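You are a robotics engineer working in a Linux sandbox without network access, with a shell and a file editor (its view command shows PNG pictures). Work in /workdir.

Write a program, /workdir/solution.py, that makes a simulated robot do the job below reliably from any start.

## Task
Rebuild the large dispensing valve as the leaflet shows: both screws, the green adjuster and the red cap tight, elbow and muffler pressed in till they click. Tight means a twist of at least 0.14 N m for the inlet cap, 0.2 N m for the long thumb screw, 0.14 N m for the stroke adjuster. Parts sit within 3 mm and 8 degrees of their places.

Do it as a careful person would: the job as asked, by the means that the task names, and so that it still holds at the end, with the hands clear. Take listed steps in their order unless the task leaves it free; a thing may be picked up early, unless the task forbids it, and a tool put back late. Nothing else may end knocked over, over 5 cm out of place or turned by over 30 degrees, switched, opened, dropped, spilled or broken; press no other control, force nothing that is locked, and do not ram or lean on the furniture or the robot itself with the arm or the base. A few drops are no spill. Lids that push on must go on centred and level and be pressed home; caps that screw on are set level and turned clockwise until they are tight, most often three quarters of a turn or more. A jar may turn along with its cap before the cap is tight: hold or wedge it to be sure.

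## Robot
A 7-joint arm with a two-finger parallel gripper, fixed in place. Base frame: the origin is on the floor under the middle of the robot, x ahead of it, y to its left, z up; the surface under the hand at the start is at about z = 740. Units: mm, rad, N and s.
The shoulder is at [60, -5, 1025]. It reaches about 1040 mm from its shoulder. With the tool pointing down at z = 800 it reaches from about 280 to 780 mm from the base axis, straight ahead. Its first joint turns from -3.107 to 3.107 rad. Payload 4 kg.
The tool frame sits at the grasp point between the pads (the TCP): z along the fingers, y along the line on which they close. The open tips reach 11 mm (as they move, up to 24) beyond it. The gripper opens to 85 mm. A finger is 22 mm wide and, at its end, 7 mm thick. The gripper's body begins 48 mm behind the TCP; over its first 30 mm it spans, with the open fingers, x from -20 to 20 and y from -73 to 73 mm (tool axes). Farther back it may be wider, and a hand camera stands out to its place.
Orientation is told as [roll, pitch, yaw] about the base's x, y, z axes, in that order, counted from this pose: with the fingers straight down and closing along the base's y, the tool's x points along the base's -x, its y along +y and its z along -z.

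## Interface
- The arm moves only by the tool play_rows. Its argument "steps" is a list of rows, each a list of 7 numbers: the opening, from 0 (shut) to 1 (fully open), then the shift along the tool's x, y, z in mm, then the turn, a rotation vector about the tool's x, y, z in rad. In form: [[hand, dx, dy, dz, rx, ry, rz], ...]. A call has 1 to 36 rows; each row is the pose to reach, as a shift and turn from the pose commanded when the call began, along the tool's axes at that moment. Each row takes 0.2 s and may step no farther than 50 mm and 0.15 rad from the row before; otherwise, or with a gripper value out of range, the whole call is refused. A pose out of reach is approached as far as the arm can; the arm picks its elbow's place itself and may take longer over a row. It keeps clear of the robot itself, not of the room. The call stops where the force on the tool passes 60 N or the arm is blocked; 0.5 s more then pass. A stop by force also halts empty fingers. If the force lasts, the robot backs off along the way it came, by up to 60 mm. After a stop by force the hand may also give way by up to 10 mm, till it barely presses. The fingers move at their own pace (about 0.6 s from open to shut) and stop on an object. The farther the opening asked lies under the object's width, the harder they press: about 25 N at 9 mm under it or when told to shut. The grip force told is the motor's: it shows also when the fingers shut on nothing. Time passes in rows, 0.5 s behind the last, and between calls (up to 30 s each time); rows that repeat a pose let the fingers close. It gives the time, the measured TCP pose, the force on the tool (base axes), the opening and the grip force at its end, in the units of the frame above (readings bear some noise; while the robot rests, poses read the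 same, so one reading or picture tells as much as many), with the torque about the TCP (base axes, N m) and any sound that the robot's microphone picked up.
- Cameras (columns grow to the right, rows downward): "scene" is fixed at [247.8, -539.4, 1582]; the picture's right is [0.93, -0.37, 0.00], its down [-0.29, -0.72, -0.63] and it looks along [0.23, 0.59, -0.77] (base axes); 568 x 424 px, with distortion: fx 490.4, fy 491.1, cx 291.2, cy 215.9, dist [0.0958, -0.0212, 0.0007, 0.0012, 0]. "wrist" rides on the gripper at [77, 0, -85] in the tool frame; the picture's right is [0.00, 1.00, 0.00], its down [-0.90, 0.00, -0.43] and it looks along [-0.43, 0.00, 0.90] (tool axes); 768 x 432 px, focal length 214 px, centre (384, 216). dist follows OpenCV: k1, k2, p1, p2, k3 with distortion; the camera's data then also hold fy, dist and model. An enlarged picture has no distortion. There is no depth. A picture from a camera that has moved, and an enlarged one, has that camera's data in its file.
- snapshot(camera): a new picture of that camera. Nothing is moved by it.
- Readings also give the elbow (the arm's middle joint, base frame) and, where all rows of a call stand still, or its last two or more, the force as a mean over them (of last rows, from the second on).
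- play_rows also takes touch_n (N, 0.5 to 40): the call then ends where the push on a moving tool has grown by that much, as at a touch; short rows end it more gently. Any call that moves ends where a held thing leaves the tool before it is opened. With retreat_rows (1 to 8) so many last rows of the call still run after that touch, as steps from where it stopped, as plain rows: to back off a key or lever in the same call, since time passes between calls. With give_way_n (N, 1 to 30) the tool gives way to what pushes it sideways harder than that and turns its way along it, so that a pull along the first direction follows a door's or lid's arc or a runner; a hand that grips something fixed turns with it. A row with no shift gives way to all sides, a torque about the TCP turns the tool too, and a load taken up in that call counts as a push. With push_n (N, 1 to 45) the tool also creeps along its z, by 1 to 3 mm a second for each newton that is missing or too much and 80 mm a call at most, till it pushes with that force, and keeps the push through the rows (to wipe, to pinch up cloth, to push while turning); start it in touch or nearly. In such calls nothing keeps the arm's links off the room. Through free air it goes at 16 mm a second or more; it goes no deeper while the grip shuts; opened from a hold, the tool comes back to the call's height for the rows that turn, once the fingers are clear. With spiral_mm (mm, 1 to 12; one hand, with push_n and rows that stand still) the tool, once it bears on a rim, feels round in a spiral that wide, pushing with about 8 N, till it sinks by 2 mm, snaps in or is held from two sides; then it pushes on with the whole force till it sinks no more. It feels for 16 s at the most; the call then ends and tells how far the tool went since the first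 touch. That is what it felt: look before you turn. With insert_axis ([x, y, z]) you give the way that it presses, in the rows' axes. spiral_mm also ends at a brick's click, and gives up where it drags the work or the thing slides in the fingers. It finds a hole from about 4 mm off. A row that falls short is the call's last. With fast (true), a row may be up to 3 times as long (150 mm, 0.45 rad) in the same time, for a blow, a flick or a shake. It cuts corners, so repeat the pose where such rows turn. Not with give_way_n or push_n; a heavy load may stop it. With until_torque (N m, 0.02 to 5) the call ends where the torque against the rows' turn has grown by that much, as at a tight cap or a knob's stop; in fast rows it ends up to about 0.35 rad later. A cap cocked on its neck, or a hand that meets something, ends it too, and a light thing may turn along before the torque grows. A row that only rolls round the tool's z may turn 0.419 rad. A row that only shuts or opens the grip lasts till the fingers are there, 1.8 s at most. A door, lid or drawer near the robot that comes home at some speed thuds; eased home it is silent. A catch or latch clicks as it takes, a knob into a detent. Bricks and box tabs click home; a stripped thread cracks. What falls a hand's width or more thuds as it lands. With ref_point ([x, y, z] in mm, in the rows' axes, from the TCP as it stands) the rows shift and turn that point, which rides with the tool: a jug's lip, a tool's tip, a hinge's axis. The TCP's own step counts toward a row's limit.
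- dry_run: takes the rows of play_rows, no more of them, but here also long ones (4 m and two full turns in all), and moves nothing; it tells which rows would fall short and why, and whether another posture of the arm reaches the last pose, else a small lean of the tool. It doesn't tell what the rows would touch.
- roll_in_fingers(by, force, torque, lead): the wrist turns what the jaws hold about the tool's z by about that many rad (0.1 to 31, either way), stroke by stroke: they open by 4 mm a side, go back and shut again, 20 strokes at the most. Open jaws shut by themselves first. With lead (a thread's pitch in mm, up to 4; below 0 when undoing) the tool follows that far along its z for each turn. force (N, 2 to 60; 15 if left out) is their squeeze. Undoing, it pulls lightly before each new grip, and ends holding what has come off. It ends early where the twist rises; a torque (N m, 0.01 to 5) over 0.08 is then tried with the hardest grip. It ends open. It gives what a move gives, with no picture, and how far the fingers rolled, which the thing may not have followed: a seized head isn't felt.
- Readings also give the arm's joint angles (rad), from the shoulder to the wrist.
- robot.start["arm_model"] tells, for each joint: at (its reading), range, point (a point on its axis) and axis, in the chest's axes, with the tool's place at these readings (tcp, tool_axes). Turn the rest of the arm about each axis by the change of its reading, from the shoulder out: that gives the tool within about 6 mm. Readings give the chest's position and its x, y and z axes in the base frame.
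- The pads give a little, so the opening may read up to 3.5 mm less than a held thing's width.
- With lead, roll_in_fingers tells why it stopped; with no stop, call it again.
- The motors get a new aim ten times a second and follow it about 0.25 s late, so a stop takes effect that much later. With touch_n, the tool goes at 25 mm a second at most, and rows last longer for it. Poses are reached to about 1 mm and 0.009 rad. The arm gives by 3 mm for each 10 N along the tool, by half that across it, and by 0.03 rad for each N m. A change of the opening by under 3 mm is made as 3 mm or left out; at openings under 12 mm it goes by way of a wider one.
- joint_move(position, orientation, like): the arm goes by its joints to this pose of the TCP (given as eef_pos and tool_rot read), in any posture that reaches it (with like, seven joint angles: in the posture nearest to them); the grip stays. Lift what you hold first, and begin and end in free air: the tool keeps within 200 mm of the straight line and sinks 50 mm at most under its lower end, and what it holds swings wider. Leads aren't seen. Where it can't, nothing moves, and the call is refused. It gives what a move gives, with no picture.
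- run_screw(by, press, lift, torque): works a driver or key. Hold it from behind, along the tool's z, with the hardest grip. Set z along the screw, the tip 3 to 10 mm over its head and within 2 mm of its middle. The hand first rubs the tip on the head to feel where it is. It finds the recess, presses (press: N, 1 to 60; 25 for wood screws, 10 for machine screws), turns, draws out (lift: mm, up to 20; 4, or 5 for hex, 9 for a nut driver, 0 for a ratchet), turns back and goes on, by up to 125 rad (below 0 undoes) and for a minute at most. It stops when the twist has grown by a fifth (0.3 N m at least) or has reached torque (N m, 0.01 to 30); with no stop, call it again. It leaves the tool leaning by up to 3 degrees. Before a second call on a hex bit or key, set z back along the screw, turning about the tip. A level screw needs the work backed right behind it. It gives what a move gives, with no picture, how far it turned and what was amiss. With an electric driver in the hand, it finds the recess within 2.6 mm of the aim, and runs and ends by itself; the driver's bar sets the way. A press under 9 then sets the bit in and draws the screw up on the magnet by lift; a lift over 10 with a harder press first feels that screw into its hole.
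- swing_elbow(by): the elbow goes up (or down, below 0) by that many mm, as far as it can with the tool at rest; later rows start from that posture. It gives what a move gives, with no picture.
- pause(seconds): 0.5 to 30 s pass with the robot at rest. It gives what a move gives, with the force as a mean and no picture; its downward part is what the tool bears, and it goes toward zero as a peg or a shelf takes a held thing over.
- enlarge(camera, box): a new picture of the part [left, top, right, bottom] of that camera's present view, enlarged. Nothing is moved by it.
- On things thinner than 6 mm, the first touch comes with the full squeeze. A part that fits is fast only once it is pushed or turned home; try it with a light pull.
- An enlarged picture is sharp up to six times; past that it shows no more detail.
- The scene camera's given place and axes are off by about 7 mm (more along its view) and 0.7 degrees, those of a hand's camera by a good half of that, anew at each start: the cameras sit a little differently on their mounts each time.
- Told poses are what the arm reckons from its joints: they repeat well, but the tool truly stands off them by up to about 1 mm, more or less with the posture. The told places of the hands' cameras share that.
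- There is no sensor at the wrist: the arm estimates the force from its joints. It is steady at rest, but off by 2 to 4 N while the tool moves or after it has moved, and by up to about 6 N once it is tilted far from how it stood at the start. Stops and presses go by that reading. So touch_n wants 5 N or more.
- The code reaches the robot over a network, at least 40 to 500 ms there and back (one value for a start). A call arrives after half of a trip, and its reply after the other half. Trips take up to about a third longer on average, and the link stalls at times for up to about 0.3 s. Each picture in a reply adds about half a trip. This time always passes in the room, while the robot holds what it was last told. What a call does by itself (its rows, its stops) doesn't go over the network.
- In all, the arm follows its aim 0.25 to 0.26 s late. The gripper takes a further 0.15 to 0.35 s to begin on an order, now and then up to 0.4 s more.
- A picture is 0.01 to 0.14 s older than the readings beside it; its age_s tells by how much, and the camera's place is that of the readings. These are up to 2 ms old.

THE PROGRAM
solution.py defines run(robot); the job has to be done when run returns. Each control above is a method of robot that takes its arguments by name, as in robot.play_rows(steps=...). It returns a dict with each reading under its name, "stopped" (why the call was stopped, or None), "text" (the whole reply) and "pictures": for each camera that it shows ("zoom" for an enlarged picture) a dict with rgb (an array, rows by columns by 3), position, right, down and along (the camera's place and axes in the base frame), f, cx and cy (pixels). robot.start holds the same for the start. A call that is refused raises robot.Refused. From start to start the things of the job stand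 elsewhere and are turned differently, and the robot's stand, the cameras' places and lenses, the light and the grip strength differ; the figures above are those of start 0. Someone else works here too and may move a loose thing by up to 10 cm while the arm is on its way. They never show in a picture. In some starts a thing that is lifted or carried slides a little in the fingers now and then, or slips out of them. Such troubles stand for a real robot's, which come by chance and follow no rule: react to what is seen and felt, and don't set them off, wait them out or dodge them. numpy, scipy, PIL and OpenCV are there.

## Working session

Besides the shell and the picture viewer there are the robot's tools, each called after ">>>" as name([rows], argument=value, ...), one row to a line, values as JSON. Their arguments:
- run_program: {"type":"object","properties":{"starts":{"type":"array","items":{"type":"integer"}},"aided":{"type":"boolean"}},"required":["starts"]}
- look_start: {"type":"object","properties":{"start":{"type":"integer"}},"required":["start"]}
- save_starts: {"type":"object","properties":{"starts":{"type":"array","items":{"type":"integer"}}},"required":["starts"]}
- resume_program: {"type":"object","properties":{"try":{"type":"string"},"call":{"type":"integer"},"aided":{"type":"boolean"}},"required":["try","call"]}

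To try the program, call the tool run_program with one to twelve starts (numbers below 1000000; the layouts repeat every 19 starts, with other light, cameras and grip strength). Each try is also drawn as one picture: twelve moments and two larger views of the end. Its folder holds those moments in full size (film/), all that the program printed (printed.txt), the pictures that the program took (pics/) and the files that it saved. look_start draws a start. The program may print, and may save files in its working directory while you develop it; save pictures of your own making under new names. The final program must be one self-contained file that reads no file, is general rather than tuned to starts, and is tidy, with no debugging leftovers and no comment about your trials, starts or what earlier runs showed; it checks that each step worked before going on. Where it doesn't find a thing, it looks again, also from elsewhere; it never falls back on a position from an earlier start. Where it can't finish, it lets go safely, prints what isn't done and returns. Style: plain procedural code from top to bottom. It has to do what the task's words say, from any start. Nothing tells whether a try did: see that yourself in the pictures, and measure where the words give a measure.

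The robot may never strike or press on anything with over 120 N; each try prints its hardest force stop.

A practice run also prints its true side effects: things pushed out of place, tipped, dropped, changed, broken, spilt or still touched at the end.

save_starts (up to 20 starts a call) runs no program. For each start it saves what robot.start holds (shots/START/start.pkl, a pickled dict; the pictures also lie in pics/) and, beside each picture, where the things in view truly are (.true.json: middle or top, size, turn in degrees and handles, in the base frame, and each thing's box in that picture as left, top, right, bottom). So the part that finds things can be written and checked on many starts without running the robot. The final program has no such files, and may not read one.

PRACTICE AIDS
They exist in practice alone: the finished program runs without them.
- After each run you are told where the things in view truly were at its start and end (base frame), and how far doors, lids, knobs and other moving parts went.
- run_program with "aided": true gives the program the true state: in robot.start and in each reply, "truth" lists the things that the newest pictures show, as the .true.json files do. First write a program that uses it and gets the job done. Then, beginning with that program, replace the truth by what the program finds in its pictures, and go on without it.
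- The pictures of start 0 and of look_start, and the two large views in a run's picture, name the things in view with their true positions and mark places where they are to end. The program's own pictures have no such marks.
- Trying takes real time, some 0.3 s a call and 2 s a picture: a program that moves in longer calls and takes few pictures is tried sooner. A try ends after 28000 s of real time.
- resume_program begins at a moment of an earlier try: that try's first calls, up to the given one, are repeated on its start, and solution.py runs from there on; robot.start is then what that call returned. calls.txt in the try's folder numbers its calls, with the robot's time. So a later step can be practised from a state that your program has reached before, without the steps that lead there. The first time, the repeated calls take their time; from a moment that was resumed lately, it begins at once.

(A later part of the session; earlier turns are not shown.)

```bash
cd /workdir; ls; wc -l src/*.py; cat mk.sh; cat src/z_e2.py 2>/dev/null || cat z_e2.py
```

```text
col.pkl
dl.py
dv.py
e1.py
ed.py
final.py
lib0.py
lib1.py
lint.py
m_col.py
m_parts.py
m_valve.py
meas.py
mk.sh
mont.py
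ov.py
pics
runs
seeds.pkl
seeds.py
shots
solution.py
src
src_bak3
src_bak4
src_bak5
src_bak6
src_bak7
src_bak8
start0
strip.py
sv.py
t1.py
t_bl.py
t_cal.py
t_cal2.py
t_cal3.py
t_cal4.py
t_cal5.py
t_cal6.py
t_chain.py
t_cl.py
t_col.py
t_crop.py
t_cy.py
t_dbg.py
t_dbg2.py
t_det.py
t_el.py
t_grip.py
t_grip2.py
t_id.py
t_id2.py
t_l15.py
t_lean.py
t_mem.py
t_net.py
t_perch.py
t_plan.py
t_push.py
t_r.py
t_rack.py
t_ref.py
t_refit.py
t_remap.py
t_room.py
t_rooms.py
t_rs.py
t_scr.py
t_sw.py
t_tmp.py
t_tmp2.py
t_true.py
t_x.py
tr.py
tri.py
v
z_e2.py
z_elbow.py
z_flip.py
    57 src/a_head.py
   125 src/b_shape.py
   140 src/c_parts.py
   172 src/d_fit.py
   255 src/e_arm.py
   122 src/f_look.py
   515 src/g_find.py
   302 src/h_plan.py
   216 src/i_handle.py
   283 src/j_job.py
   100 src/z_dev.py
  2287 total
#!/bin/bash
cd /workdir && cat src/[a-j]_*.py src/z_dev.py $@ > solution.py && python3 -c "import solution"

FAST = True
_install2 = install
_keep = ('plate', 'cylinder', 'cover', 'elbow')
def install(name):
    if name in _keep: _install2(name)
def move_aside(name, _m=move_aside):
    return _m(name) if name in _keep else True
```

```bash
cd /workdir; cat src/f_look.py src/g_find.py
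```

```text
# ---------------------------------------------------------------- taking pictures

def look(points, margin=10.0):
    """A picture from the hand, enlarged to hold the points and a margin (in mm) round them."""
    wide = SimpleNamespace(pose=tool_now() @ state.camera, f=state.focal, centre=state.frame / 2)
    pixels = project(wide, points)
    spans = np.ptp(pixels, axis=0) + 2 * margin * abs(pixels_per_mm(wide, np.mean(points, axis=0)))
    half = np.clip(max(spans / state.frame), 1 / 6, 1) * state.frame / 2
    middle = np.clip((pixels.min(axis=0) + pixels.max(axis=0)) / 2, half, state.frame - half)
    return enlarged(middle, half)


def told_camera(picture):
    """The camera's pose as a picture tells it, less the height by which it tops what the tool's readings imply."""
    axes = Rotation.from_matrix(np.transpose([picture["right"], picture["down"], picture["along"]])).as_matrix()
    return pose_of(picture["position"] - 1.1 * UP, axes)


def enlarged(middle, half):
    """A part of the hand camera's view, with the poses of the camera and of the tool that go with it."""
    reply = state.robot.enlarge(camera="wrist", box=np.r_[middle - half, middle + half].tolist())
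    picture = reply["pictures"]["zoom"]
    tool = told_camera(picture) @ np.linalg.inv(state.mount)
    return SimpleNamespace(rgb=picture["rgb"], f=picture["f"], centre=np.array([picture["cx"], picture["cy"]]) - 0.5,
                           tool=tool, pose=tool @ state.camera, fields={}, maps={},
                           truth=reply.get("truth"),
                           covers=[(fingers(state.reply["gripper_width"]), tool)])


def viewpoint(target, yaw, slant, distance):
    """The tool's pose that shows a point from a distance, along a ray that slants from upright."""
    tool = tool_pose((0, 0, 0), yaw, 0.36 - slant)
    ray = tool[:3, :3] @ [-math.sin(0.36), 0, math.cos(0.36)]
    return pose_of(target - distance * ray - apply(tool, state.camera[:3, 3])) @ tool


def vantage(points, yaw, slant, distance):
    """A viewpoint on some points, farther off where the hand lacks room."""
    middle, others = (points.min(axis=0) + points.max(axis=0)) / 2, obstacles()
    for farther in range(0, 400, 25):
        tool = within_reach(raised(viewpoint(middle, yaw, slant, distance), farther))
        if hand_room(tool, state.opening, others) > 15:
            break
    return tool


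def look_from(points, yaw, slant, distance, margin):
    """Takes the camera to a viewpoint on some points, and gives a picture of them."""
    travel(vantage(points, yaw, slant, distance))
    return look(points, margin)


def sighting(view, model, pose, covers=()):
    """A model's edge points (in its frame) with the pixels that show them, after a free fit to a picture."""
    for _ in range(2):
        pose, match = refine([view], model, pose, (4, 4, 6, 0.015, 0.015, 0.015), None, (4, 3, 2, 2), covers)
    points, pixels, normals = seen_edges(view, model, pose, covers)
    offsets, clear = edge_offsets(view, pixels, normals, 2)
    weights = clear / (1 + (1.25 * offsets) ** 2) ** 2
    view.fields.clear()
    return SimpleNamespace(view=view, match=match, points=unapply(pose, points), normals=normals,
                           pixels=pixels + offsets[:, None] * normals,
                           weights=np.sqrt(weights / (weights.sum() + 1e-9)) / pixels_per_mm(view, pose[:3, 3]))


def misses_in(sight, pose):
    """How far a sighting's points miss their edges, with the model at a pose and the camera as it is now reckoned."""
    sight.view.pose = sight.view.tool @ state.camera
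    return ((project(sight.view, apply(pose, sight.points)) - sight.pixels) * sight.normals).sum(axis=1) * sight.weights


def calibrate(valve, wides):
    """Finds the valve's place, and the camera's on the hand, from all round the valve and from the open fingers."""
    views, of_valve, of_pads, rough = [], [], [], valve.pose
    for quarters, slant, distance in ((1, 0.6, 300), (1, 0.1, 180), (2, 0.1, 330), (2, 0.55, 210),
                                      (3, 0.6, 300), (3, 0.1, 180)):
        view = look_from(hull_of(valve), quarters * PI / 2, slant, distance, 10)
        ray = unit(rough[:3, 3] - view.pose[:3, 3])
        poses = [pose_of(depth * ray) @ rough for depth in range(-15, 16, 3)]
        pose = search(view, valve.model, poses, 18, view.covers)
        of_valve.append(sighting(view, valve.model, pose, view.covers))
        views.append(view)

    def misfit(x):
        state.camera = state.mount @ pose_of(x[:3], spin(x[3:6]))
        valve.pose = turned_about(pose_of(x[6:9]) @ rough, rough[:3, 3], x[9])
        return np.concatenate([x / [4, 4, 8, 0.01, 0.01, 0.01, 20, 20, 0.2, 0.1]]
                              + [4.5 * misses_in(sight, valve.pose) for sight in of_valve if sight.match > 0.4]
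                              + [5 * misses_in(sight, sight.view.tool) for sight in of_pads if sight.match > 0.4])

    def settle():
        misfit(optimize.least_squares(misfit, np.zeros(10), x_scale="jac").x)
        note("mount", np.linalg.inv(state.mount) @ state.camera, "valve", valve.pose, np.array([s.match for s in of_valve]), np.array([np.linalg.norm(misses_in(s, valve.pose)) for s in of_valve] + [np.linalg.norm(misses_in(s, s.view.tool)) for s in of_pads[:2]]))
        for view in views + wides:
            view.pose = view.tool @ state.camera

    settle()
    of_valve = [sighting(view, valve.model, valve.pose, view.covers) for view in views]
    of_pads = [sighting(view, OPEN_PADS, view.tool) for view in wides]
    settle()
    for view in views: shot(view, "cal", (valve.model, valve.pose))
    return sum(sight.match > 0.4 for sight in of_valve) >= 4


def survey(shift):
    """Enlarged pictures that cover the table in reach, and a wide one from each of their places.

    A shift of 1 or -1 moves the pictures' borders and shows everything under another angle.
    """
    tiles, wides = [], []
    columns = [-310, 20, 350][::1 if state.aim[1, 3] < 0 else -1]
    for x in (310, 480, 650, 820):
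        for y in columns:
            middle = np.array([x + 35 * shift, y + 45 * shift, TABLE])
            tool = viewpoint(middle, PI + 0.15 * shift, (690 - x) / 1100 + 0.25 * shift, 400)
            travel(within_reach(raised(tool, max(0.0, LOOKOUT - tool[2, 3]))))
            tiles.append(look(middle + CORNERS * [125, 225, 0], 0))
            wides.append(enlarged(state.frame / 2, state.frame / 2))
        columns.reverse()
    return tiles, wides


# ---------------------------------------------------------------- finding things

# Colours as ranges of log(red / green), log(blue / green) and log(green), each less that of the table's wood.
COLOURS = {
    "wood": (-0.06, 0.07, -0.09, 0.09, -0.9, 0.3), "red": (0.17, 3, -0.1, 0.6, -3, 3),
    "orange": (0.11, 0.6, -2, -0.08, -3, 3), "yellow": (-0.2, 0.08, -3, -0.15, -0.1, 3),
    "brass": (-0.22, 0.16, -0.9, -0.07, -3, 3), "tan": (-0.14, 0.04, -0.25, 0.04, 0.06, 3),
    "green": (-3, -0.19, -1, 0.08, -3, 3), "blue": (-3, -0.17, 0.3, 3, -3, 3),
    "white": (-0.25, 0, 0.04, 0.36, -0.2, 3), "dark": (-0.3, 0.05, 0.02, 0.4, -5, -0.25),
    "slate": (-0.3, 0.07, -0.06, 0.4, -5, -0.15), "metal": (-0.26, 0.02, 0.0, 0.36, -5, 3),
    "cream": (-0.25, -0.08, -0.25, 0.1, 0.05, 3), "bleached wood": (-0.3, 0.07, -0.09, 0.085, -0.9, 0.7),
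}
STAND_LEAN = 0.45
IN_GLARE = {"brass": "white", "slate": "white", "yellow": "cream"}


def tints(view):
    """Each pixel's log(red / green), log(blue / green) and log(green)."""
    logs = np.log(cv2.GaussianBlur(view.rgb.astype(np.float32), (0, 0), 0.8) + 6)
    return np.dstack([logs[..., 0] - logs[..., 1], logs[..., 2] - logs[..., 1], logs[..., 1]])


def learn_wood(views):
    """The tint of the table: the commonest warm one in the pictures."""
    values = np.vstack([tints(view)[::6, ::6, :2].reshape(-1, 2) for view in views])
    values = values[values[:, 0] - values[:, 1] > 0.12]
    state.wood = np.median(values, axis=0)


def colour_map(view, colour):
    """How well each pixel fits a colour, in per cent."""
    if "tints" not in view.maps:
        values = tints(view) - np.r_[state.wood, 0].astype(np.float32)
        small = values[::4, ::4]
        wooden = (np.hypot(small[..., 0], small[..., 1]) < 0.08).astype(np.float32) + 1e-6
        light = cv2.blur(small[..., 2] * wooden, (45, 45)) + 0.02 * np.average(small[..., 2], weights=wooden)
        values[..., 2] -= cv2.resize(light / (cv2.blur(wooden, (45, 45)) + 0.02), values.shape[1::-1])
        view.maps["tints"] = np.int16(1000 * values)
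    if colour not in view.maps:
        low, high = np.float32(1000 * np.reshape(COLOURS[colour], (3, 2)).T)
        inside = np.minimum(view.maps["tints"] - low, high - view.maps["tints"]) / np.float32([0.6, 0.8, 1.4])
        view.maps[colour] = np.uint8(np.clip(50 + np.minimum.reduce(cv2.split(inside)), 0, 100))
        if colour in IN_GLARE:
            view.maps[colour] = np.maximum(view.maps[colour], np.uint8(0.4 * colour_map(view, IN_GLARE[colour])))
        if colour == "wood":
            bleached = colour_map(view, "bleached wood") * (view.rgb[..., 0] > 245)
            view.maps[colour] = np.maximum(view.maps[colour], bleached)
    return view.maps[colour]


def mean_fit(view, colour, points):
    """The mean fit of a colour over points (last axis but one), leaving out those that the picture misses."""
    pixels = project(view, points)
    shown = in_frame(view, pixels, 0)
    return (sample(colour_map(view, colour), pixels) / 100 * shown).sum(axis=-1) / np.maximum(
        shown.sum(axis=-1), 0.7 * shown.shape[-1])


def colour_score(view, points, colours):
    """How well coloured points agree with the picture; a rare colour counts for more than its share."""
    kinds, counts = np.unique(colours, return_counts=True)
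    fits = [mean_fit(view, colour, points[..., colours == colour, :]) for colour in kinds]
    return np.exp(np.average(np.log(np.array(fits) + 0.05), axis=0, weights=np.sqrt(counts)))


def explained(view, things, margin):
    """The pixels that the fingers and known things cover."""
    placed = view.covers + [(thing.model, thing.pose) for thing in things]
    return np.any([silhouette(view, model.solids, pose, margin) for model, pose in placed], axis=0)


def likeness(view, model, pose, covers):
    """How well a placed model agrees with a picture in its edges and in its colours."""
    _, pixels, normals = seen_edges(view, model, pose, covers)
    skin = apply(pose, model.skin)
    shown = in_sight(model, model.skin, unapply(pose, view.pose[:3, 3])) & uncovered(view, skin, covers)
    if len(pixels) < 8 or shown.sum() < 8:
        return 0.0, 0.0
    blur = 1.0 if pixels_per_mm(view, pose[:3, 3]) < 3.5 else 2.0
    return (max(0.0, float(edge_scores(view, pixels, normals, np.zeros((1, 2)), blur)[0])),
            float(colour_score(view, skin[shown], model.colours[shown])))


def covers_round(view, thing):
    """The fingers and the other things that may hide a thing from the camera."""
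    near = spatial.cKDTree(hull_of(thing)[::10, :2])
    return view.covers + [(other.model, other.pose) for name, other in state.things.items() if other is not thing
                          and name != state.held and near.query(hull_of(other)[::10, :2])[0].min() < 70]


def wood_round(view, thing, taken):
    """The share of wood just outside a thing's outline."""
    inner, outer = (silhouette(view, thing.model.solids, thing.pose, margin) for margin in (2.5, 5.5))
    return float(np.r_[colour_map(view, "wood")[outer & ~inner & ~taken] / 100, 0.5].mean())


def new_thing(kind, pose):
    return SimpleNamespace(kind=kind, model=MODELS[kind], pose=pose)


def hull_of(thing):
    return apply(thing.pose, thing.model.hull)


def middle_of(thing):
    return apply(thing.pose, thing.model.hull.mean(axis=0))


def is_round(thing):
    """Whether a thing, as it stands, looks the same from all sides."""
    return abs(thing.pose[2, 2]) > 0.9 and all(solid.radii is not None and not solid.pose[:3, 3].any()
                                                for solid in thing.model.solids)


def is_racked(kind, pose):
    """Whether a loose part stands on its thin end, which it only does in a rack."""
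    return kind in LONG_PARTS and pose[2, 2] > 0.9


def edges_near(view):
    """For each of twelve directions in a picture, how clear an edge that runs so lies within 3 mm of each pixel."""
    if "edges" not in view.maps:
        size = 2 * round(3 * view.f / (view.pose[2, 3] - TABLE)) + 1
        disc = cv2.getStructuringElement(cv2.MORPH_ELLIPSE, (size, size))
        view.maps["edges"] = np.array([np.int8(cv2.dilate(edge_field(view, 1.0).turns @ np.float32([cos, sin]), disc))
                                       for cos, sin, _ in -100 / FINE * circle(1, 0, PI / 6)[0]])
    return view.maps["edges"]


def stencil(thing):
    """Points on a resting thing's edges, round it, and on its skin (the one deepest in its main colour first)."""
    eye, mix = unapply(thing.pose, 900 * UP), np.random.default_rng(0).permutation
    shown = in_sight(thing.model, thing.model.skin, eye)
    skin, colours = apply(thing.pose, thing.model.skin[shown]), thing.model.colours[shown]
    edges, along = outline(thing.model, eye)
    edges, along = apply(thing.pose, edges), along @ thing.pose[:3, :3].T
    level = mix(np.flatnonzero(np.abs(along[:, 2]) < 0.7))[:40]
    names, counts = np.unique(colours, return_counts=True)
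    main = colours == names[counts.argmax()]
    depth = spatial.cKDTree(np.vstack([edges, skin[~main]])[:, :2]).query(skin[:, :2])[0]
    chosen = np.concatenate([[(depth * main).argmax()]] + [mix(np.flatnonzero(colours == name))[:16] for name in names])
    grid = grid_shifts(np.linalg.norm(edges[:, :2], axis=1).max() + 9, 2)
    fence = mix(grid[np.abs(spatial.cKDTree(hull_of(thing)[:, :2]).query(grid)[0] - 7) < 1])[:20]
    return SimpleNamespace(points=skin[chosen], colours=colours[chosen], edges=edges[level], along=along[level],
                           fence=np.c_[fence, np.full(len(fence), 10)], width=np.ptp(edges[:, :2], axis=0).min())


def edge_fit(view, places, edges, along):
    """The mean fit of a picture's edges to those of a stencil, at each of its places."""
    middle = places.mean(axis=0)
    steps = project(view, middle + edges + along) - project(view, middle + edges)
    maps = edges_near(view)
    directions = np.round(np.arctan2(steps[:, 1], steps[:, 0]) / PI * len(maps)).astype(int) % len(maps)
    x, y, z = (np.float32(places[:, 0] - view.pose[:3, 3]) @ axis.astype(np.float32)[:, None] + np.float32(edges @ axis)
               for axis in view.pose[:3, :3].T)
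    columns, rows = ((value / z * np.float32(view.f) + np.float32(centre + 0.5)).astype(np.int32)
                     for value, centre in zip((x, y), view.centre))
    shown = (columns > 0) & (columns < maps.shape[2]) & (rows > 0) & (rows < maps.shape[1])
    fits = maps.take((directions * maps.shape[1] + rows) * maps.shape[2] + columns, mode="clip")
< truncated lines 284-368 >
...pen(thing) else least) and is_free(thing, state.things.values())


def identify(views, wanted, least):
    """Gives each wanted name (with its ways to rest) the best likely sighting that no better one lays claim to."""
    masks = [explained(view, state.things.values(), 1) for view in views]
    found = [(name, thing) for name, rests in wanted.items() if name not in state.things
             for thing in sightings(views, masks, kind_of(name), rests)]
    for name, thing in sorted(found, key=lambda pair: -pair[1].score):
        if name not in state.things and is_likely(thing, least):
            state.things[name] = thing


def kind_of(name):
    return "screw" if name.endswith("screw") else name


def screws_in_rack():
    """Fits the tall rack to a close picture, and gives the screws that stand in its holes."""
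    rack = state.things["tall rack"]
    view = look_from(apply(rack.pose, CORNERS * [80, 15, 60] + 60 * UP), PI, 0.45, 270, 15)
    rack.pose = fit_resting(view, rack, 16, 0.04, view.covers)
    covers = view.covers + [(rack.model, rack.pose)]
    screws = [new_thing("screw", rack.pose @ pose_of((mouth.at[0], 0, 4))) for mouth in rack.model.holes]
    for thing in screws:
        thing.pose = fit_resting(view, thing, 4, 0, covers)
        thing.score = math.prod(likeness(view, thing.model, thing.pose, covers))
        note("screw in rack", thing.score, thing.pose[:3, 3] - rack.pose[:3, 3])
    shot(view, "rack", *[(thing.model, thing.pose) for thing in screws], (rack.model, rack.pose))
    return [thing for thing in screws if thing.score > 0.14]


def map_room(views):
    """Maps the table's top and the clutter on it: points through which neither wood nor a known thing shows.

    What is tall there is a leaflet's stand, which leans back.
    """
    ticks = np.arange(200, 1050, 5.0), np.arange(-650, 650, 5.0), TABLE + np.r_[0:41:8, 60:281:20]
    grid = np.stack(np.meshgrid(*map(np.float32, ticks), indexing="ij"), -1)
    blocked, strange = np.ones(grid.shape[:3], bool), np.zeros(grid.shape[:3], bool)
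    steepest = np.zeros(grid.shape[:3], np.float32)
    for view in views:
        wood = cv2.medianBlur(np.uint8(colour_map(view, "wood") > 50), 3)
        unknown, open_view = np.uint8(~explained(view, state.things.values(), 5)), ~explained(view, [], 5)
        depths = [cv2.distanceTransform(mask, cv2.DIST_L2, 3) for mask in (wood, unknown)]
        for level in range(grid.shape[2]):
            cells = np.nonzero(blocked[..., level]) + (level,)
            pixels = project(view, grid[cells])
            size = 4 * view.f / np.maximum(unapply(view.pose, grid[cells])[:, 2], 1)
            clear, foreign = (lookup(depth, pixels) > size for depth in depths)
            steep = unit(view.pose[:3, 3] - grid[cells])[:, 2] * lookup(open_view, pixels)
            strange[cells] = np.where(steep > steepest[cells], foreign, strange[cells])
            steepest[cells] = np.maximum(steep, steepest[cells])
            blocked[cells] = ~clear
    patches = ndimage.label(ndimage.binary_opening(~blocked[..., 0], iterations=3))[0]
    table_top = np.zeros(blocked.shape[:2], np.uint8)
    cells = np.argwhere(patches == np.bincount(patches[patches > 0]).argmax())
    cv2.fillConvexPoly(table_top, cv2.convexHull(cells[:, ::-1].astype(np.int32)), 1)
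    solid = blocked & strange & ndimage.binary_erosion(table_top, iterations=5)[..., None]
    tall = ndimage.binary_opening(np.logical_and.accumulate(solid[..., 5:], axis=2)[..., 1:], np.ones((4, 4, 1)))
    for level, z in enumerate(ticks[2][6:]):
        tall[..., level] &= ndimage.shift(solid[..., 5], (round(STAND_LEAN * (z - TABLE) / 5), 0), order=0)
    state.clutter = np.vstack([cells[mask & ~ndimage.binary_erosion(mask)] for cells, mask in
                               ((grid[:, :, 1:6], solid[..., 1:6]), (grid[::2, ::2, 6:], tall[::2, ::2]))])
    state.table_top = grid[::3, ::3, 0, :2][ndimage.binary_erosion(table_top, iterations=12)[::3, ::3]]


def take_stock(shift):
    """Finds the valve, the racks, all parts that are still loose and the clutter; gives the survey's pictures."""
    tiles, wides = survey(shift)
    if "valve" not in state.things:
        learn_wood(tiles)
        identify(tiles, {"valve": RESTS["valve"]}, 0.1)
        map_room(tiles + wides)
        if "valve" not in state.things or not calibrate(state.things["valve"], wides):
            state.things = {}
            return tiles
        for view in tiles + wides:
            view.pose = view.tool @ state.camera
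    for k, (a, b) in enumerate(zip(tiles, wides) if shift == 0 else ()): dump(a, "t%02d" % k), dump(b, "w%02d" % k)
    loose = [name for name in SOCKETS if name not in state.done]
    state.things = {name: thing for name, thing in state.things.items() if name not in loose}
    for names in (["tall rack", "low rack", "cover", "cylinder", "plate"], [name for name in loose if name in MODELS]):
        identify(tiles, {name: RESTS[name][:2 if name == "elbow" else 1] for name in names}, 0.15)
    if "tall rack" in state.things:
        state.things.update(zip([name for name in loose if kind_of(name) == "screw"], screws_in_rack()))
    identify(tiles, {name: RESTS[kind_of(name)] for name in loose}, 0.3)
    map_room(tiles + wides)
    note("stock", {name: round(thing.score, 2) for name, thing in state.things.items() if thing.score < 0.3}, "missing", [name for name in loose if name not in state.things])
    return tiles


def best_of(fits):
    return max(fits, key=lambda fit: fit.score)


def fit_leaning(view, thing, covers):
    """A thing's pose in a picture where it leans on something, with its lowest point still on its floor."""
    floor, middle = lowest(thing.model.solids, thing.pose), middle_of(thing)
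    ray, frame = middle - view.pose[:3, 3], pose_of(middle)

    def grounded(pose):
        return pose_of(ray / ray[2] * (floor - lowest(thing.model.solids, pose))) @ pose

    leans = np.vstack([circle(angle, 0, 0.15)[0] for angle in (0.17, 0.33)])
    poses = [grounded(moved_by(thing.pose, np.r_[0, 0, 0, lean], frame)) for lean in leans]
    pose = search(view, thing.model, poses, 8, covers)
    for reaches in ((7, 5, 4), (4, 3, 2)):
        pose = grounded(refine([view], thing.model, pose, (3, 3, 1, 0.1, 0.1, 0.1), frame, reaches, covers)[0])
    return pose


def branch_raised(pose, angle):
    """A lying elbow's pose, rolled about its stem till its branch rises at an angle."""
    return pose @ pose_of(axes=spin(np.sign(pose[2, 1]) * (angle - math.asin(pose[2, 0])) * UP))


def refit(view, thing):
    """Fits a resting thing to a close picture, near where it is thought to be; tells whether it is there.

    It is taken to be end for end, to rest another way up or to lean only where that fits clearly better.
    """
    covers, kind = covers_round(view, thing), thing.kind

    def rated(pose, weight):
        edges, colours = likeness(view, thing.model, pose, covers)
        weight *= 0.9 if pose[2, 2] < -0.9 else 1.0
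        return SimpleNamespace(pose=pose, score=edges * math.sqrt(colours) * weight)

    fits = [rated(fit_resting(view, thing, 12, 0.12, covers), 1.0)]
    if kind in TWO_ENDED:
        flipped = new_thing(kind, thing.pose @ pose_of(TWO_ENDED[kind] * UP, OVERTURNED))
        end_shows = abs(unit(middle_of(thing) - view.pose[:3, 3]) @ thing.pose[:3, 2]) > 0.35
        fits.append(rated(fit_resting(view, flipped, 12, 0.12, covers), 1.0 if end_shows else 0.85))
    if kind == "elbow" and abs(thing.pose[2, 1]) > 0.7:
        fits += [rated(fit_resting(view, new_thing(kind, branch_raised(fits[0].pose, angle)), 2, 0.02, covers), 0.97)
                 for angle in (0, 0.3, 0.45)]
    if best_of(fits).score < 0.4 and not is_racked(kind, thing.pose):
        taken = explained(view, [other for other in state.things.values() if other is not thing], 1)
        fits += [rated(other.pose, 0.8) for other in sightings([view], [taken], kind, RESTS[kind], 5)
                 if np.linalg.norm(middle_of(other) - middle_of(thing)) < 25]
        fits.append(rated(fit_resting(view, new_thing(kind, best_of(fits).pose), 9, 0.07, covers), 0.8))
        if 0.12 < best_of(fits).score < 0.4:
            pose = fit_leaning(view, new_thing(kind, best_of(fits).pose), covers)
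            if abs(slope_of(pose) - slope_of(best_of(fits).pose)) > 0.07:
                fits.append(rated(pose, 0.7))
    score, pose = best_of(fits).score, best_of(fits).pose
    shot(view, "refit " + thing.kind, (thing.model, pose))
    note("refit", thing.kind, np.array([fit.score for fit in fits]), "moved", pose[:3, 3] - thing.pose[:3, 3], "up", pose[2, 2])
    true_note(view, thing, pose)
    if score > 0.17:
        thing.pose = pose
    else:
        state.doubted.append((thing.kind, middle_of(thing)))
    return score > 0.17


def look_closely(thing):
    """A close picture of a thing along a clear line of sight; if it may lie end for end, it shows one end."""
    points, others, yaw = hull_of(thing), spatial.cKDTree(obstacles()), bearing(thing.pose[:3, 3]) + PI
    sides = [(yaw, 0.3), (yaw + PI / 2, 0.35), (yaw - PI / 2, 0.35), (yaw, -0.3)]
    if thing.kind in TWO_ENDED and abs(thing.pose[2, 2]) < 0.5:
        yaw += wrap(2 * (heading(thing.pose[:3, 2]) - yaw)) / 2
        sides = [(yaw, 0.6), (yaw, -0.45)] + sides

    def clearance(tool):
        ray = line(middle_of(thing), (tool @ state.camera)[:3, 3], 5)[0][8:]
        return min(others.query(ray)[0].min(), 20)

    travel(max((vantage(points, yaw, slant, 220) for yaw, slant in sides), key=clearance))
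    return look(points, 25)


def confirm(name, guesses):
    """Takes for a part the first of some guesses that a close look bears out; tells whether there was one."""
    for thing in guesses:
        if refit(look_closely(thing), thing):
            state.things[name] = thing
            note("found again", name, thing.pose, thing.score)
            return True
    return False


def on_table(views, kind):
    """The likely sightings of a thing on the table, but for faint ones that have been doubted twice."""
    masks = [explained(view, state.things.values(), 1) for view in views]
    likely = [thing for thing in sightings(views, masks, kind, RESTS[kind]) if is_likely(thing, 0.22)]
    note("on table", kind, [(np.round(middle_of(thing)).tolist(), round(thing.score, 2)) for thing in likely])
    return (thing for thing in likely[:4] if doubts(thing) < 2 or thing.score > 0.2)


def gap_from(things, points):
    gaps = [gap_to(solid, unapply(thing.pose, points)) for thing in things for solid in thing.model.solids]
    return np.min(gaps, axis=0)


def perched_guesses(views, kind, built):
    """The likeliest poses of a thing that rests on one of the open level tops of what is built so far."""
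    tops = [apply(thing.pose, skin_of(solid, 2.5))
            for thing in built for solid in thing.model.solids if solid.radii is None]
    tops = np.vstack([top[top[:, 2] > top[:, 2].max() - 0.3] for top in tops])
    places, found = tops[np.minimum(gap_from(built, tops + 8 * UP), gap_from(built, tops + 30 * UP)) > 5][:, None], []
    for rest in RESTS[kind]:
        marks = stencil(new_thing(kind, rest))
        for turn in [np.eye(3)] if is_round(new_thing(kind, rest)) else spin(np.arange(32)[:, None] * PI / 16 * UP):
            scores = np.mean([np.maximum(edge_fit(view, places, marks.edges @ turn.T, marks.along @ turn.T), 0) ** 2
                              * colour_score(view, places + marks.points @ turn.T, marks.colours)
                              for view in views], axis=0)
            found += [(scores[k], new_thing(kind, pose_of(places[k, 0], turn) @ rest))
                      for k in np.argsort(-scores)[:40]]
    chosen = []
    for _, thing in sorted(found, key=lambda guess: -guess[0]):
        if len(chosen) < 12 and not any(np.linalg.norm(middle_of(other) - middle_of(thing)) < 6
                                        and apart(other.pose, thing.pose)[1] < 0.5 for other in chosen):
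            if gap_from(built, hull_of(thing)[::5]).min() > -3.5:
                chosen.append(thing)
    return chosen


def perched(views, kind, built):
    """The likely sightings of a thing on top of what is built so far, where it may also lean."""
    covers = [(thing.model, thing.pose) for thing in built]
    found = perched_guesses(views, kind, built)
    for thing in found:
        fits = []
        for spread in ((3, 3, 1e-3, 1e-5, 1e-5, 0.2), (3, 3, 3, 0.2, 0.2, 0.2)):
            frame = pose_of(middle_of(thing))
            thing.pose = refine(views, thing.model, thing.pose, spread, frame, (7, 5, 4, 3, 2), covers)[0]
            scores = sorted(math.prod(likeness(view, thing.model, thing.pose, view.covers + covers))
                            * credit(view, thing, view.covers + covers) for view in views)
            fits.append((np.mean(scores[-2:]) * (0.8 if fits else 1.0), thing.pose))
        thing.score, thing.pose = max(fits, key=lambda fit: fit[0])
    note("perched", kind, [(np.round(middle_of(thing) - built[0].pose[:3, 3]).tolist(), round(thing.pose[2, 2], 2), round(thing.score, 2)) for thing in sorted(found, key=lambda thing: -thing.score)[:4]])
    return sorted((thing for thing in found if thing.score > 0.28), key=lambda thing: -thing.score)[:2]


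def look_on_valve(name):
    """Looks for a part on the valve, from four sides; tells whether it was found."""
    built = [state.things[other] for other in ["valve"] + state.done]
    points = np.vstack([hull_of(thing) for thing in built])
    views = [look_from(points, eighths * PI / 4, 0.45, 280, 15) for eighths in (1, 3, 5, 7)]
    for view in views: shot(view, "valve " + name)
    return confirm(name, perched(views, kind_of(name), built))


def look_round(name, place):
    """Looks for a part on the table round a place, from three sides; tells whether it was found."""
    area = np.r_[place[:2], TABLE] + CORNERS * [130, 130, 0]
    for yaw, slant in ((PI, 0.2), (PI / 2, 0.35), (3 * PI / 2, 0.35)):
        view = look_from(area, bearing(place) + yaw, slant, 330, 0)
        shot(view, "look for " + name)
        if confirm(name, on_table([view], kind_of(name))):
            return True
    return False


def look_for(name):
    """Finds a part again: where it last rested, round where it strayed to, on the valve or all over the table."""
    thing = state.things.pop(name, None)
    if thing:
        place, state.strayed_to = middle_of(thing) if state.strayed_to is None else state.strayed_to, None
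        stayed = np.linalg.norm((place - middle_of(thing))[:2]) < 25 and not doubts(thing)
        if confirm(name, [thing] * bool(stayed)) or look_round(name, place) or look_on_valve(name):
            return True
    for shift in (1, -1):
        tiles = take_stock(shift)
        guesses = [state.things.pop(name)] if name in state.things else []
        if confirm(name, guesses) or confirm(name, on_table(tiles, kind_of(name))):
            return True
    return False
```

```bash
cd /workdir; cat src/j_job.py
```

```text
# ---------------------------------------------------------------- the job

def height_in_place(name):
    """How far above its expected pose a part is seen in the valve; None where it isn't seen from any side."""
    thing, place = state.things[name], SOCKETS[name]
    host, hull = state.things[place.host], hull_of(thing)
    mouth = apply(host.pose, [place.pose[0, 3], 0, place.mouth])
    sunk = hull[:, 2].max() < mouth[2] + 5
    points = np.vstack([hull[hull[:, 2] > min(mouth[2], hull[:, 2].max() - 1)], mouth + CORNERS * [25, 25, 0]])
    heights = []
    for yaw in (PI / 2, PI, 3 * PI / 2):
        view = look_from(points, yaw, 0.3 if sunk else 0.6, 200, 10)
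        host_pose = refine([view], host.model, host.pose, (0.5, 0.5, 0.05, 1e-4, 1e-4, 0.002),
                           covers=covers_round(view, host))[0]
        covers, expected = covers_round(view, thing), host_pose @ np.linalg.inv(host.pose) @ thing.pose
        pose = search(view, thing.model, [raised(expected, rise) for rise in np.arange(-2, 13, 2)], 0.7, covers)
        pose = refine([view], thing.model, pose, (0.3, 0.3, 2, 1e-4, 1e-4, 0.02), covers=covers)[0]
        edges, colours = likeness(view, thing.model, pose, covers)
        shot(view, "check " + name, (thing.model, pose), (host.model, host_pose))
        note("check", name, "e", edges, "c", colours, "off", pose[:3, 3] - expected[:3, 3], wrap(heading(pose[:3, 0]) - heading(expected[:3, 0])))
        if edges * math.sqrt(colours) > 0.2:
            heights.append(pose[2, 3] - expected[2, 3])
            if heights[-1] < SEATED:
                break
    return min(heights, default=None)


def turn_in_place(thing):
    """The angle by which a part in the valve is seen to be turned from its expected pose."""
    view = look_from(hull_of(thing), PI / 2, 0.1, 180, 15)
    covers = covers_round(view, thing)
    poses = [turned_about(thing.pose, thing.pose[:3, 3], turn) for turn in np.arange(-PI, PI, 0.1)]
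    pose = search(view, thing.model, poses, 2, covers)
    pose = refine([view], thing.model, pose, (1, 1, 0.5, 1e-4, 1e-4, 0.1), covers=covers)[0]
    shot(view, "turn elbow", (thing.model, pose))
    note("turn", wrap(heading(pose[:3, 0]) - heading(thing.pose[:3, 0])), pose[:3, 3] - thing.pose[:3, 3])
    true_note(view, thing, pose)
    return wrap(heading(pose[:3, 0]) - heading(thing.pose[:3, 0]))


def point_elbow():
    """Turns the loose elbow in its socket till it points as the leaflet shows; tells whether it does."""
    thing = state.things["elbow"]
    axis, turn = thing.pose[:3, 3], turn_in_place(thing)
    for _ in range(5):
        seen = new_thing("elbow", turned_about(thing.pose, axis, turn))
        options = grasps(seen, HOLDS["elbow"][:1], obstacles("elbow")) if abs(turn) > 0.055 else []
        if not options:
            break
        grasp = options[0]
        note("TURNING", turn, grasp.hold.width, grasp.opening, yaw_of(grasp.tool), tilt_of(grasp.tool))
        state.opening = grasp.opening
        if travel(raised(grasp.tool, 35)) and glide(grasp.tool, 5, touch_n=12):
            set_opening(grasp.hold.width - 4)
            angles = np.linspace(0, np.clip(-turn, -1, 1), 12)
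            play([turned_about(grasp.tool, axis, angle) for angle in angles], touch_n=15)
            note("turned", state.reply["stopped"], state.reply["gripper_width"], force_now())
            set_opening(grasp.hold.width + 8)
        glide(raised(state.aim, 35))
        turn = turn_in_place(thing)
    return abs(turn) < 0.12


def press(name, force):
    """Presses on a part's top with the shut fingertips, which go at most 14 mm into its socket."""
    thing, place = state.things[name], SOCKETS[name]
    top = max(hull_of(thing)[:, 2].max(), state.things[place.host].pose[2, 3] + place.mouth)
    tool = tool_pose(np.r_[thing.pose[:2, 3], top + tip_reach(0)], PI / 2)
    state.opening = 0.0
    if travel(raised(tool, 30)):
        if glide(raised(tool, 5), 2.5, touch_n=force):
            glide(raised(tool, -14), 1.2, touch_n=force)
        note("press", name, tool_now()[:3, 3] - tool[:3, 3], force_now(), state.reply["stopped"], state.reply.get("heard"))
        glide(raised(tool, 30))


def twist_reached(asked):
    """The torque at which the last roll ended: the one asked for, or the one at which the fingers slipped."""
    reason = state.reply["stopped"] or ""
    told = re.search(r"([0-9.]+) N m", reason)
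    return float(told[1]) if told else asked if "torque" in reason else 0.0


def tighten(name):
    """Takes a standing part from above and turns it in; tells whether it has twice borne more than its torque."""
    thing, place = state.things[name], SOCKETS[name]
    hold, asked = HOLDS[thing.kind][0], 1.5 * place.torque
    tool = grasp_at(thing, hold, 3 * PI / 2, 0.0)
    state.opening = hold.width + 12
    if not travel(raised(tool, 35)) or not glide(tool, 5, touch_n=12):
        return False
    to_go, proofs = 2 * PI * place.slack / place.lead, 0
    for _ in range(7):
        order("roll_in_fingers", by=31, force=40 if proofs or to_go < -PI else 15, torque=asked, lead=place.lead)
        note("roll", name, state.reply["stopped"], state.reply.get("fingers rolled"), state.reply.get("strokes"), state.aim[:3, 3] - tool[:3, 3], state.reply.get("heard"))
        to_go -= state.reply["fingers rolled"]
        proofs += twist_reached(asked) > 1.1 * place.torque
        if proofs == 2 or "nothing" in (state.reply["stopped"] or ""):
            break
    glide(raised(state.aim, 35))
    return proofs == 2


def move_aside(name):
    """Moves a loose part to a roomy spot from which it can go on; tells whether it got there."""
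    plan = plan_rest(name, obstacles(name), 100)
    if plan: note("ASIDE", name, plan.grasp.hold.width, yaw_of(plan.grasp.tool), tilt_of(plan.grasp.tool), plan.grasp.opening, plan.low[:3, 3])
    if plan is None:
        return False
    if pick(name, plan.grasp) and set_down(plan.release, plan.goal):
        return True
    look_for(name)
    return False


def push_clear(name):
    """Pushes a hemmed-in part towards the open with the shut fingertips; tells whether there was a way to."""
    plan = plan_push(name)
    if plan is None:
        return False
    over, behind, after = plan
    state.opening = 0.0
    state.failed.append(behind)
    if travel(over) and glide(behind, 5, touch_n=10):
        glide(after, 5, touch_n=12)
    note("PUSH", name, after[:3, 3] - behind[:3, 3], yaw_of(behind), tilt_of(behind), tool_now()[:3, 3] - behind[:3, 3], state.reply["stopped"])
    state.strayed_to = middle_of(state.things[name]) + tool_now()[:3, 3] - behind[:3, 3]
    glide(pose_of(over[:3, 3] - behind[:3, 3]) @ state.aim, 5, touch_n=12)
    return True


def neighbours(name):
    """The loose parts close to a part, the nearest first."""
    near = spatial.cKDTree(hull_of(state.things[name]))
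    gaps = {other: near.query(hull_of(thing)[::5])[0].min() for other, thing in state.things.items()
            if other in SOCKETS and other != name and other not in state.done}
    return sorted((other for other in gaps if gaps[other] < 70), key=gaps.get)


def make_room(name):
    """Moves a neighbour of a hemmed-in part where that helps, or else the part; tells whether there was a way to."""
    near = neighbours(name)
    if near and plan_for(name, obstacles(name, *near)) and any(move_aside(other) for other in near):
        return True
    return push_clear(name)


def bring(name):
    """Takes a part into its socket, by way of another resting place where the hand needs one.

    Tells whether it was felt to go in; if not, it has slipped from the fingers right over the socket.
    """
    place, lost = SOCKETS[name], name not in state.things
    seated = raised(home_of(name), place.slack)
    for _ in range(16):
        if lost and not look_for(name):
            raise Unfinished(f"the {name} can't be found")
        thing, plan = state.things[name], plan_for(name, obstacles(name)) or plan_close(name)
        if plan is None:
            note("NO PLAN", name)
            if not make_room(name):
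                state.doubted.append((thing.kind, middle_of(thing)))
            lost = True
            continue
        note("plan", name, "pick", plan.grasp.hold.width, yaw_of(plan.grasp.tool), tilt_of(plan.grasp.tool), plan.grasp.opening, "put", plan.place and plan.place.host, plan.low[:3, 3], yaw_of(plan.low), tilt_of(plan.low))
        lost, state.clicked = not pick(name, plan.grasp), False
        if lost:
            state.failed.append(plan.grasp.tool)
        elif plan.place is None:
            lost = not set_down(plan.release, plan.goal)
        elif insert(plan):
            let_go(seated if plan.place is place else state.things[plan.place.host].pose @ plan.spot)
            if plan.place is place:
                return True
        elif state.held:
            state.failed.append(plan.low)
            lost = not set_down(thing.pose, thing.pose)
        elif plan.place is place and np.linalg.norm((state.strayed_to - plan.low[:3, 3])[:2]) < 12:
            thing.pose = seated
            return False
        else:
            lost = True
    raise Unfinished(f"the {name} can't be got into its place")


def put_in(name):
    """Brings a part into its socket, anew if it has fallen out; gives the height by which it is seen to stand proud."""
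    state.failed = []
    for _ in range(3):
        felt = bring(name)
        thing = state.things[name]
        # The seat lies too deep to show, but the lantern ring only goes home over a seat that is home.
        height = height_in_place(name) if name != "seat" else 0.0 if felt else None
        if name == "buffer ring" and height is None:
            press(name, 12)
            height = height_in_place(name)
        if height is not None:
            return height
        state.doubted.append((thing.kind, middle_of(thing)))
        if not look_for(name):
            if not felt and name != "seat":
                break
            print(f"The {name} doesn't show in its place, but it was let down there and lies nowhere else.")
            state.things[name] = thing
            return 0.0
    raise Unfinished(f"the {name} doesn't stay in its place")


def stands_proud(name):
    return (height_in_place(name) or 0.0) > SEATED


def install(name):
    """Puts a part in, makes it fast where it has a thread or a catch, and checks that it sits in its place."""
    place = SOCKETS[name]
    if put_in(name) > SEATED:
        press(name, 12)
        if stands_proud(name):
            raise Unfinished(f"the {name} doesn't sit in its place")
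    if FAST and place.lead: state.done.append(name); return
    if place.lead:
        if not (tighten(name) or tighten(name)):
            raise Unfinished(f"the {name} doesn't get tight")
    elif place.slack:
        if name == "elbow" and not point_elbow():
            print("Not done: the elbow doesn't point as the leaflet shows.")
        for force in (24, 32, 40):
            if not state.clicked:
                press(name, force)
        if not state.clicked:
            raise Unfinished(f"the {name} doesn't click home")
    if place.slack:
        state.things[name].pose = raised(state.things[name].pose, -place.slack)
        if stands_proud(name):
            raise Unfinished(f"the {name} hasn't gone all the way in")
    state.done.append(name)


def begin(robot):
    """Sets up the program's state, and brings the arm home."""
    picture = robot.start["pictures"]["wrist"]
    state.robot, state.reply = robot, robot.start
    state.aim, state.opening = tool_now(), FULLY_OPEN
    state.camera = state.mount = np.linalg.inv(state.aim) @ told_camera(picture)
    state.focal, state.frame = picture["f"], np.array(picture["rgb"].shape[1::-1], float)
    state.things, state.clutter, state.done, state.failed, state.doubted = {}, np.zeros((0, 3)), [], [], []
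    state.table_top = np.zeros((0, 2))
    state.held = state.hold = state.grip = state.strayed_to = None
    state.clicked = False
    unwind()


def withdraw():
    """Puts back whatever is still in the hand, and takes the hand up and away from the work."""
    if state.held:
        set_down(state.things[state.held].pose, state.things[state.held].pose)
    travel(HOME)


def run(robot):
    """Finds the things, moves aside those that would get hemmed in, and installs the parts in the leaflet's order."""
    begin(robot) if RESUME is None else resume(robot)
    try:
        for shift in (0, 1, -1):
            if "valve" not in state.things:
                take_stock(shift)
        if "valve" not in state.things:
            raise Unfinished("the valve can't be found")
        hemmed_in = [name for name in SOCKETS if name in state.things and not plan_for(name, foreseen(name))]
        note("hemmed in", hemmed_in)
        for name in SOCKETS:
            checkpoint()
            if name in state.done: continue
            if name == STOP: break
            hemmed_in = [other for other in hemmed_in
                         if other != name and other in state.things and not move_aside(other)]
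            install(name)
    except (Unfinished, robot.Refused) as reason:
        print(f"Stopped: {reason}. Not done: {', '.join(name for name in SOCKETS if name not in state.done)}.")
    withdraw()
    summary()
```

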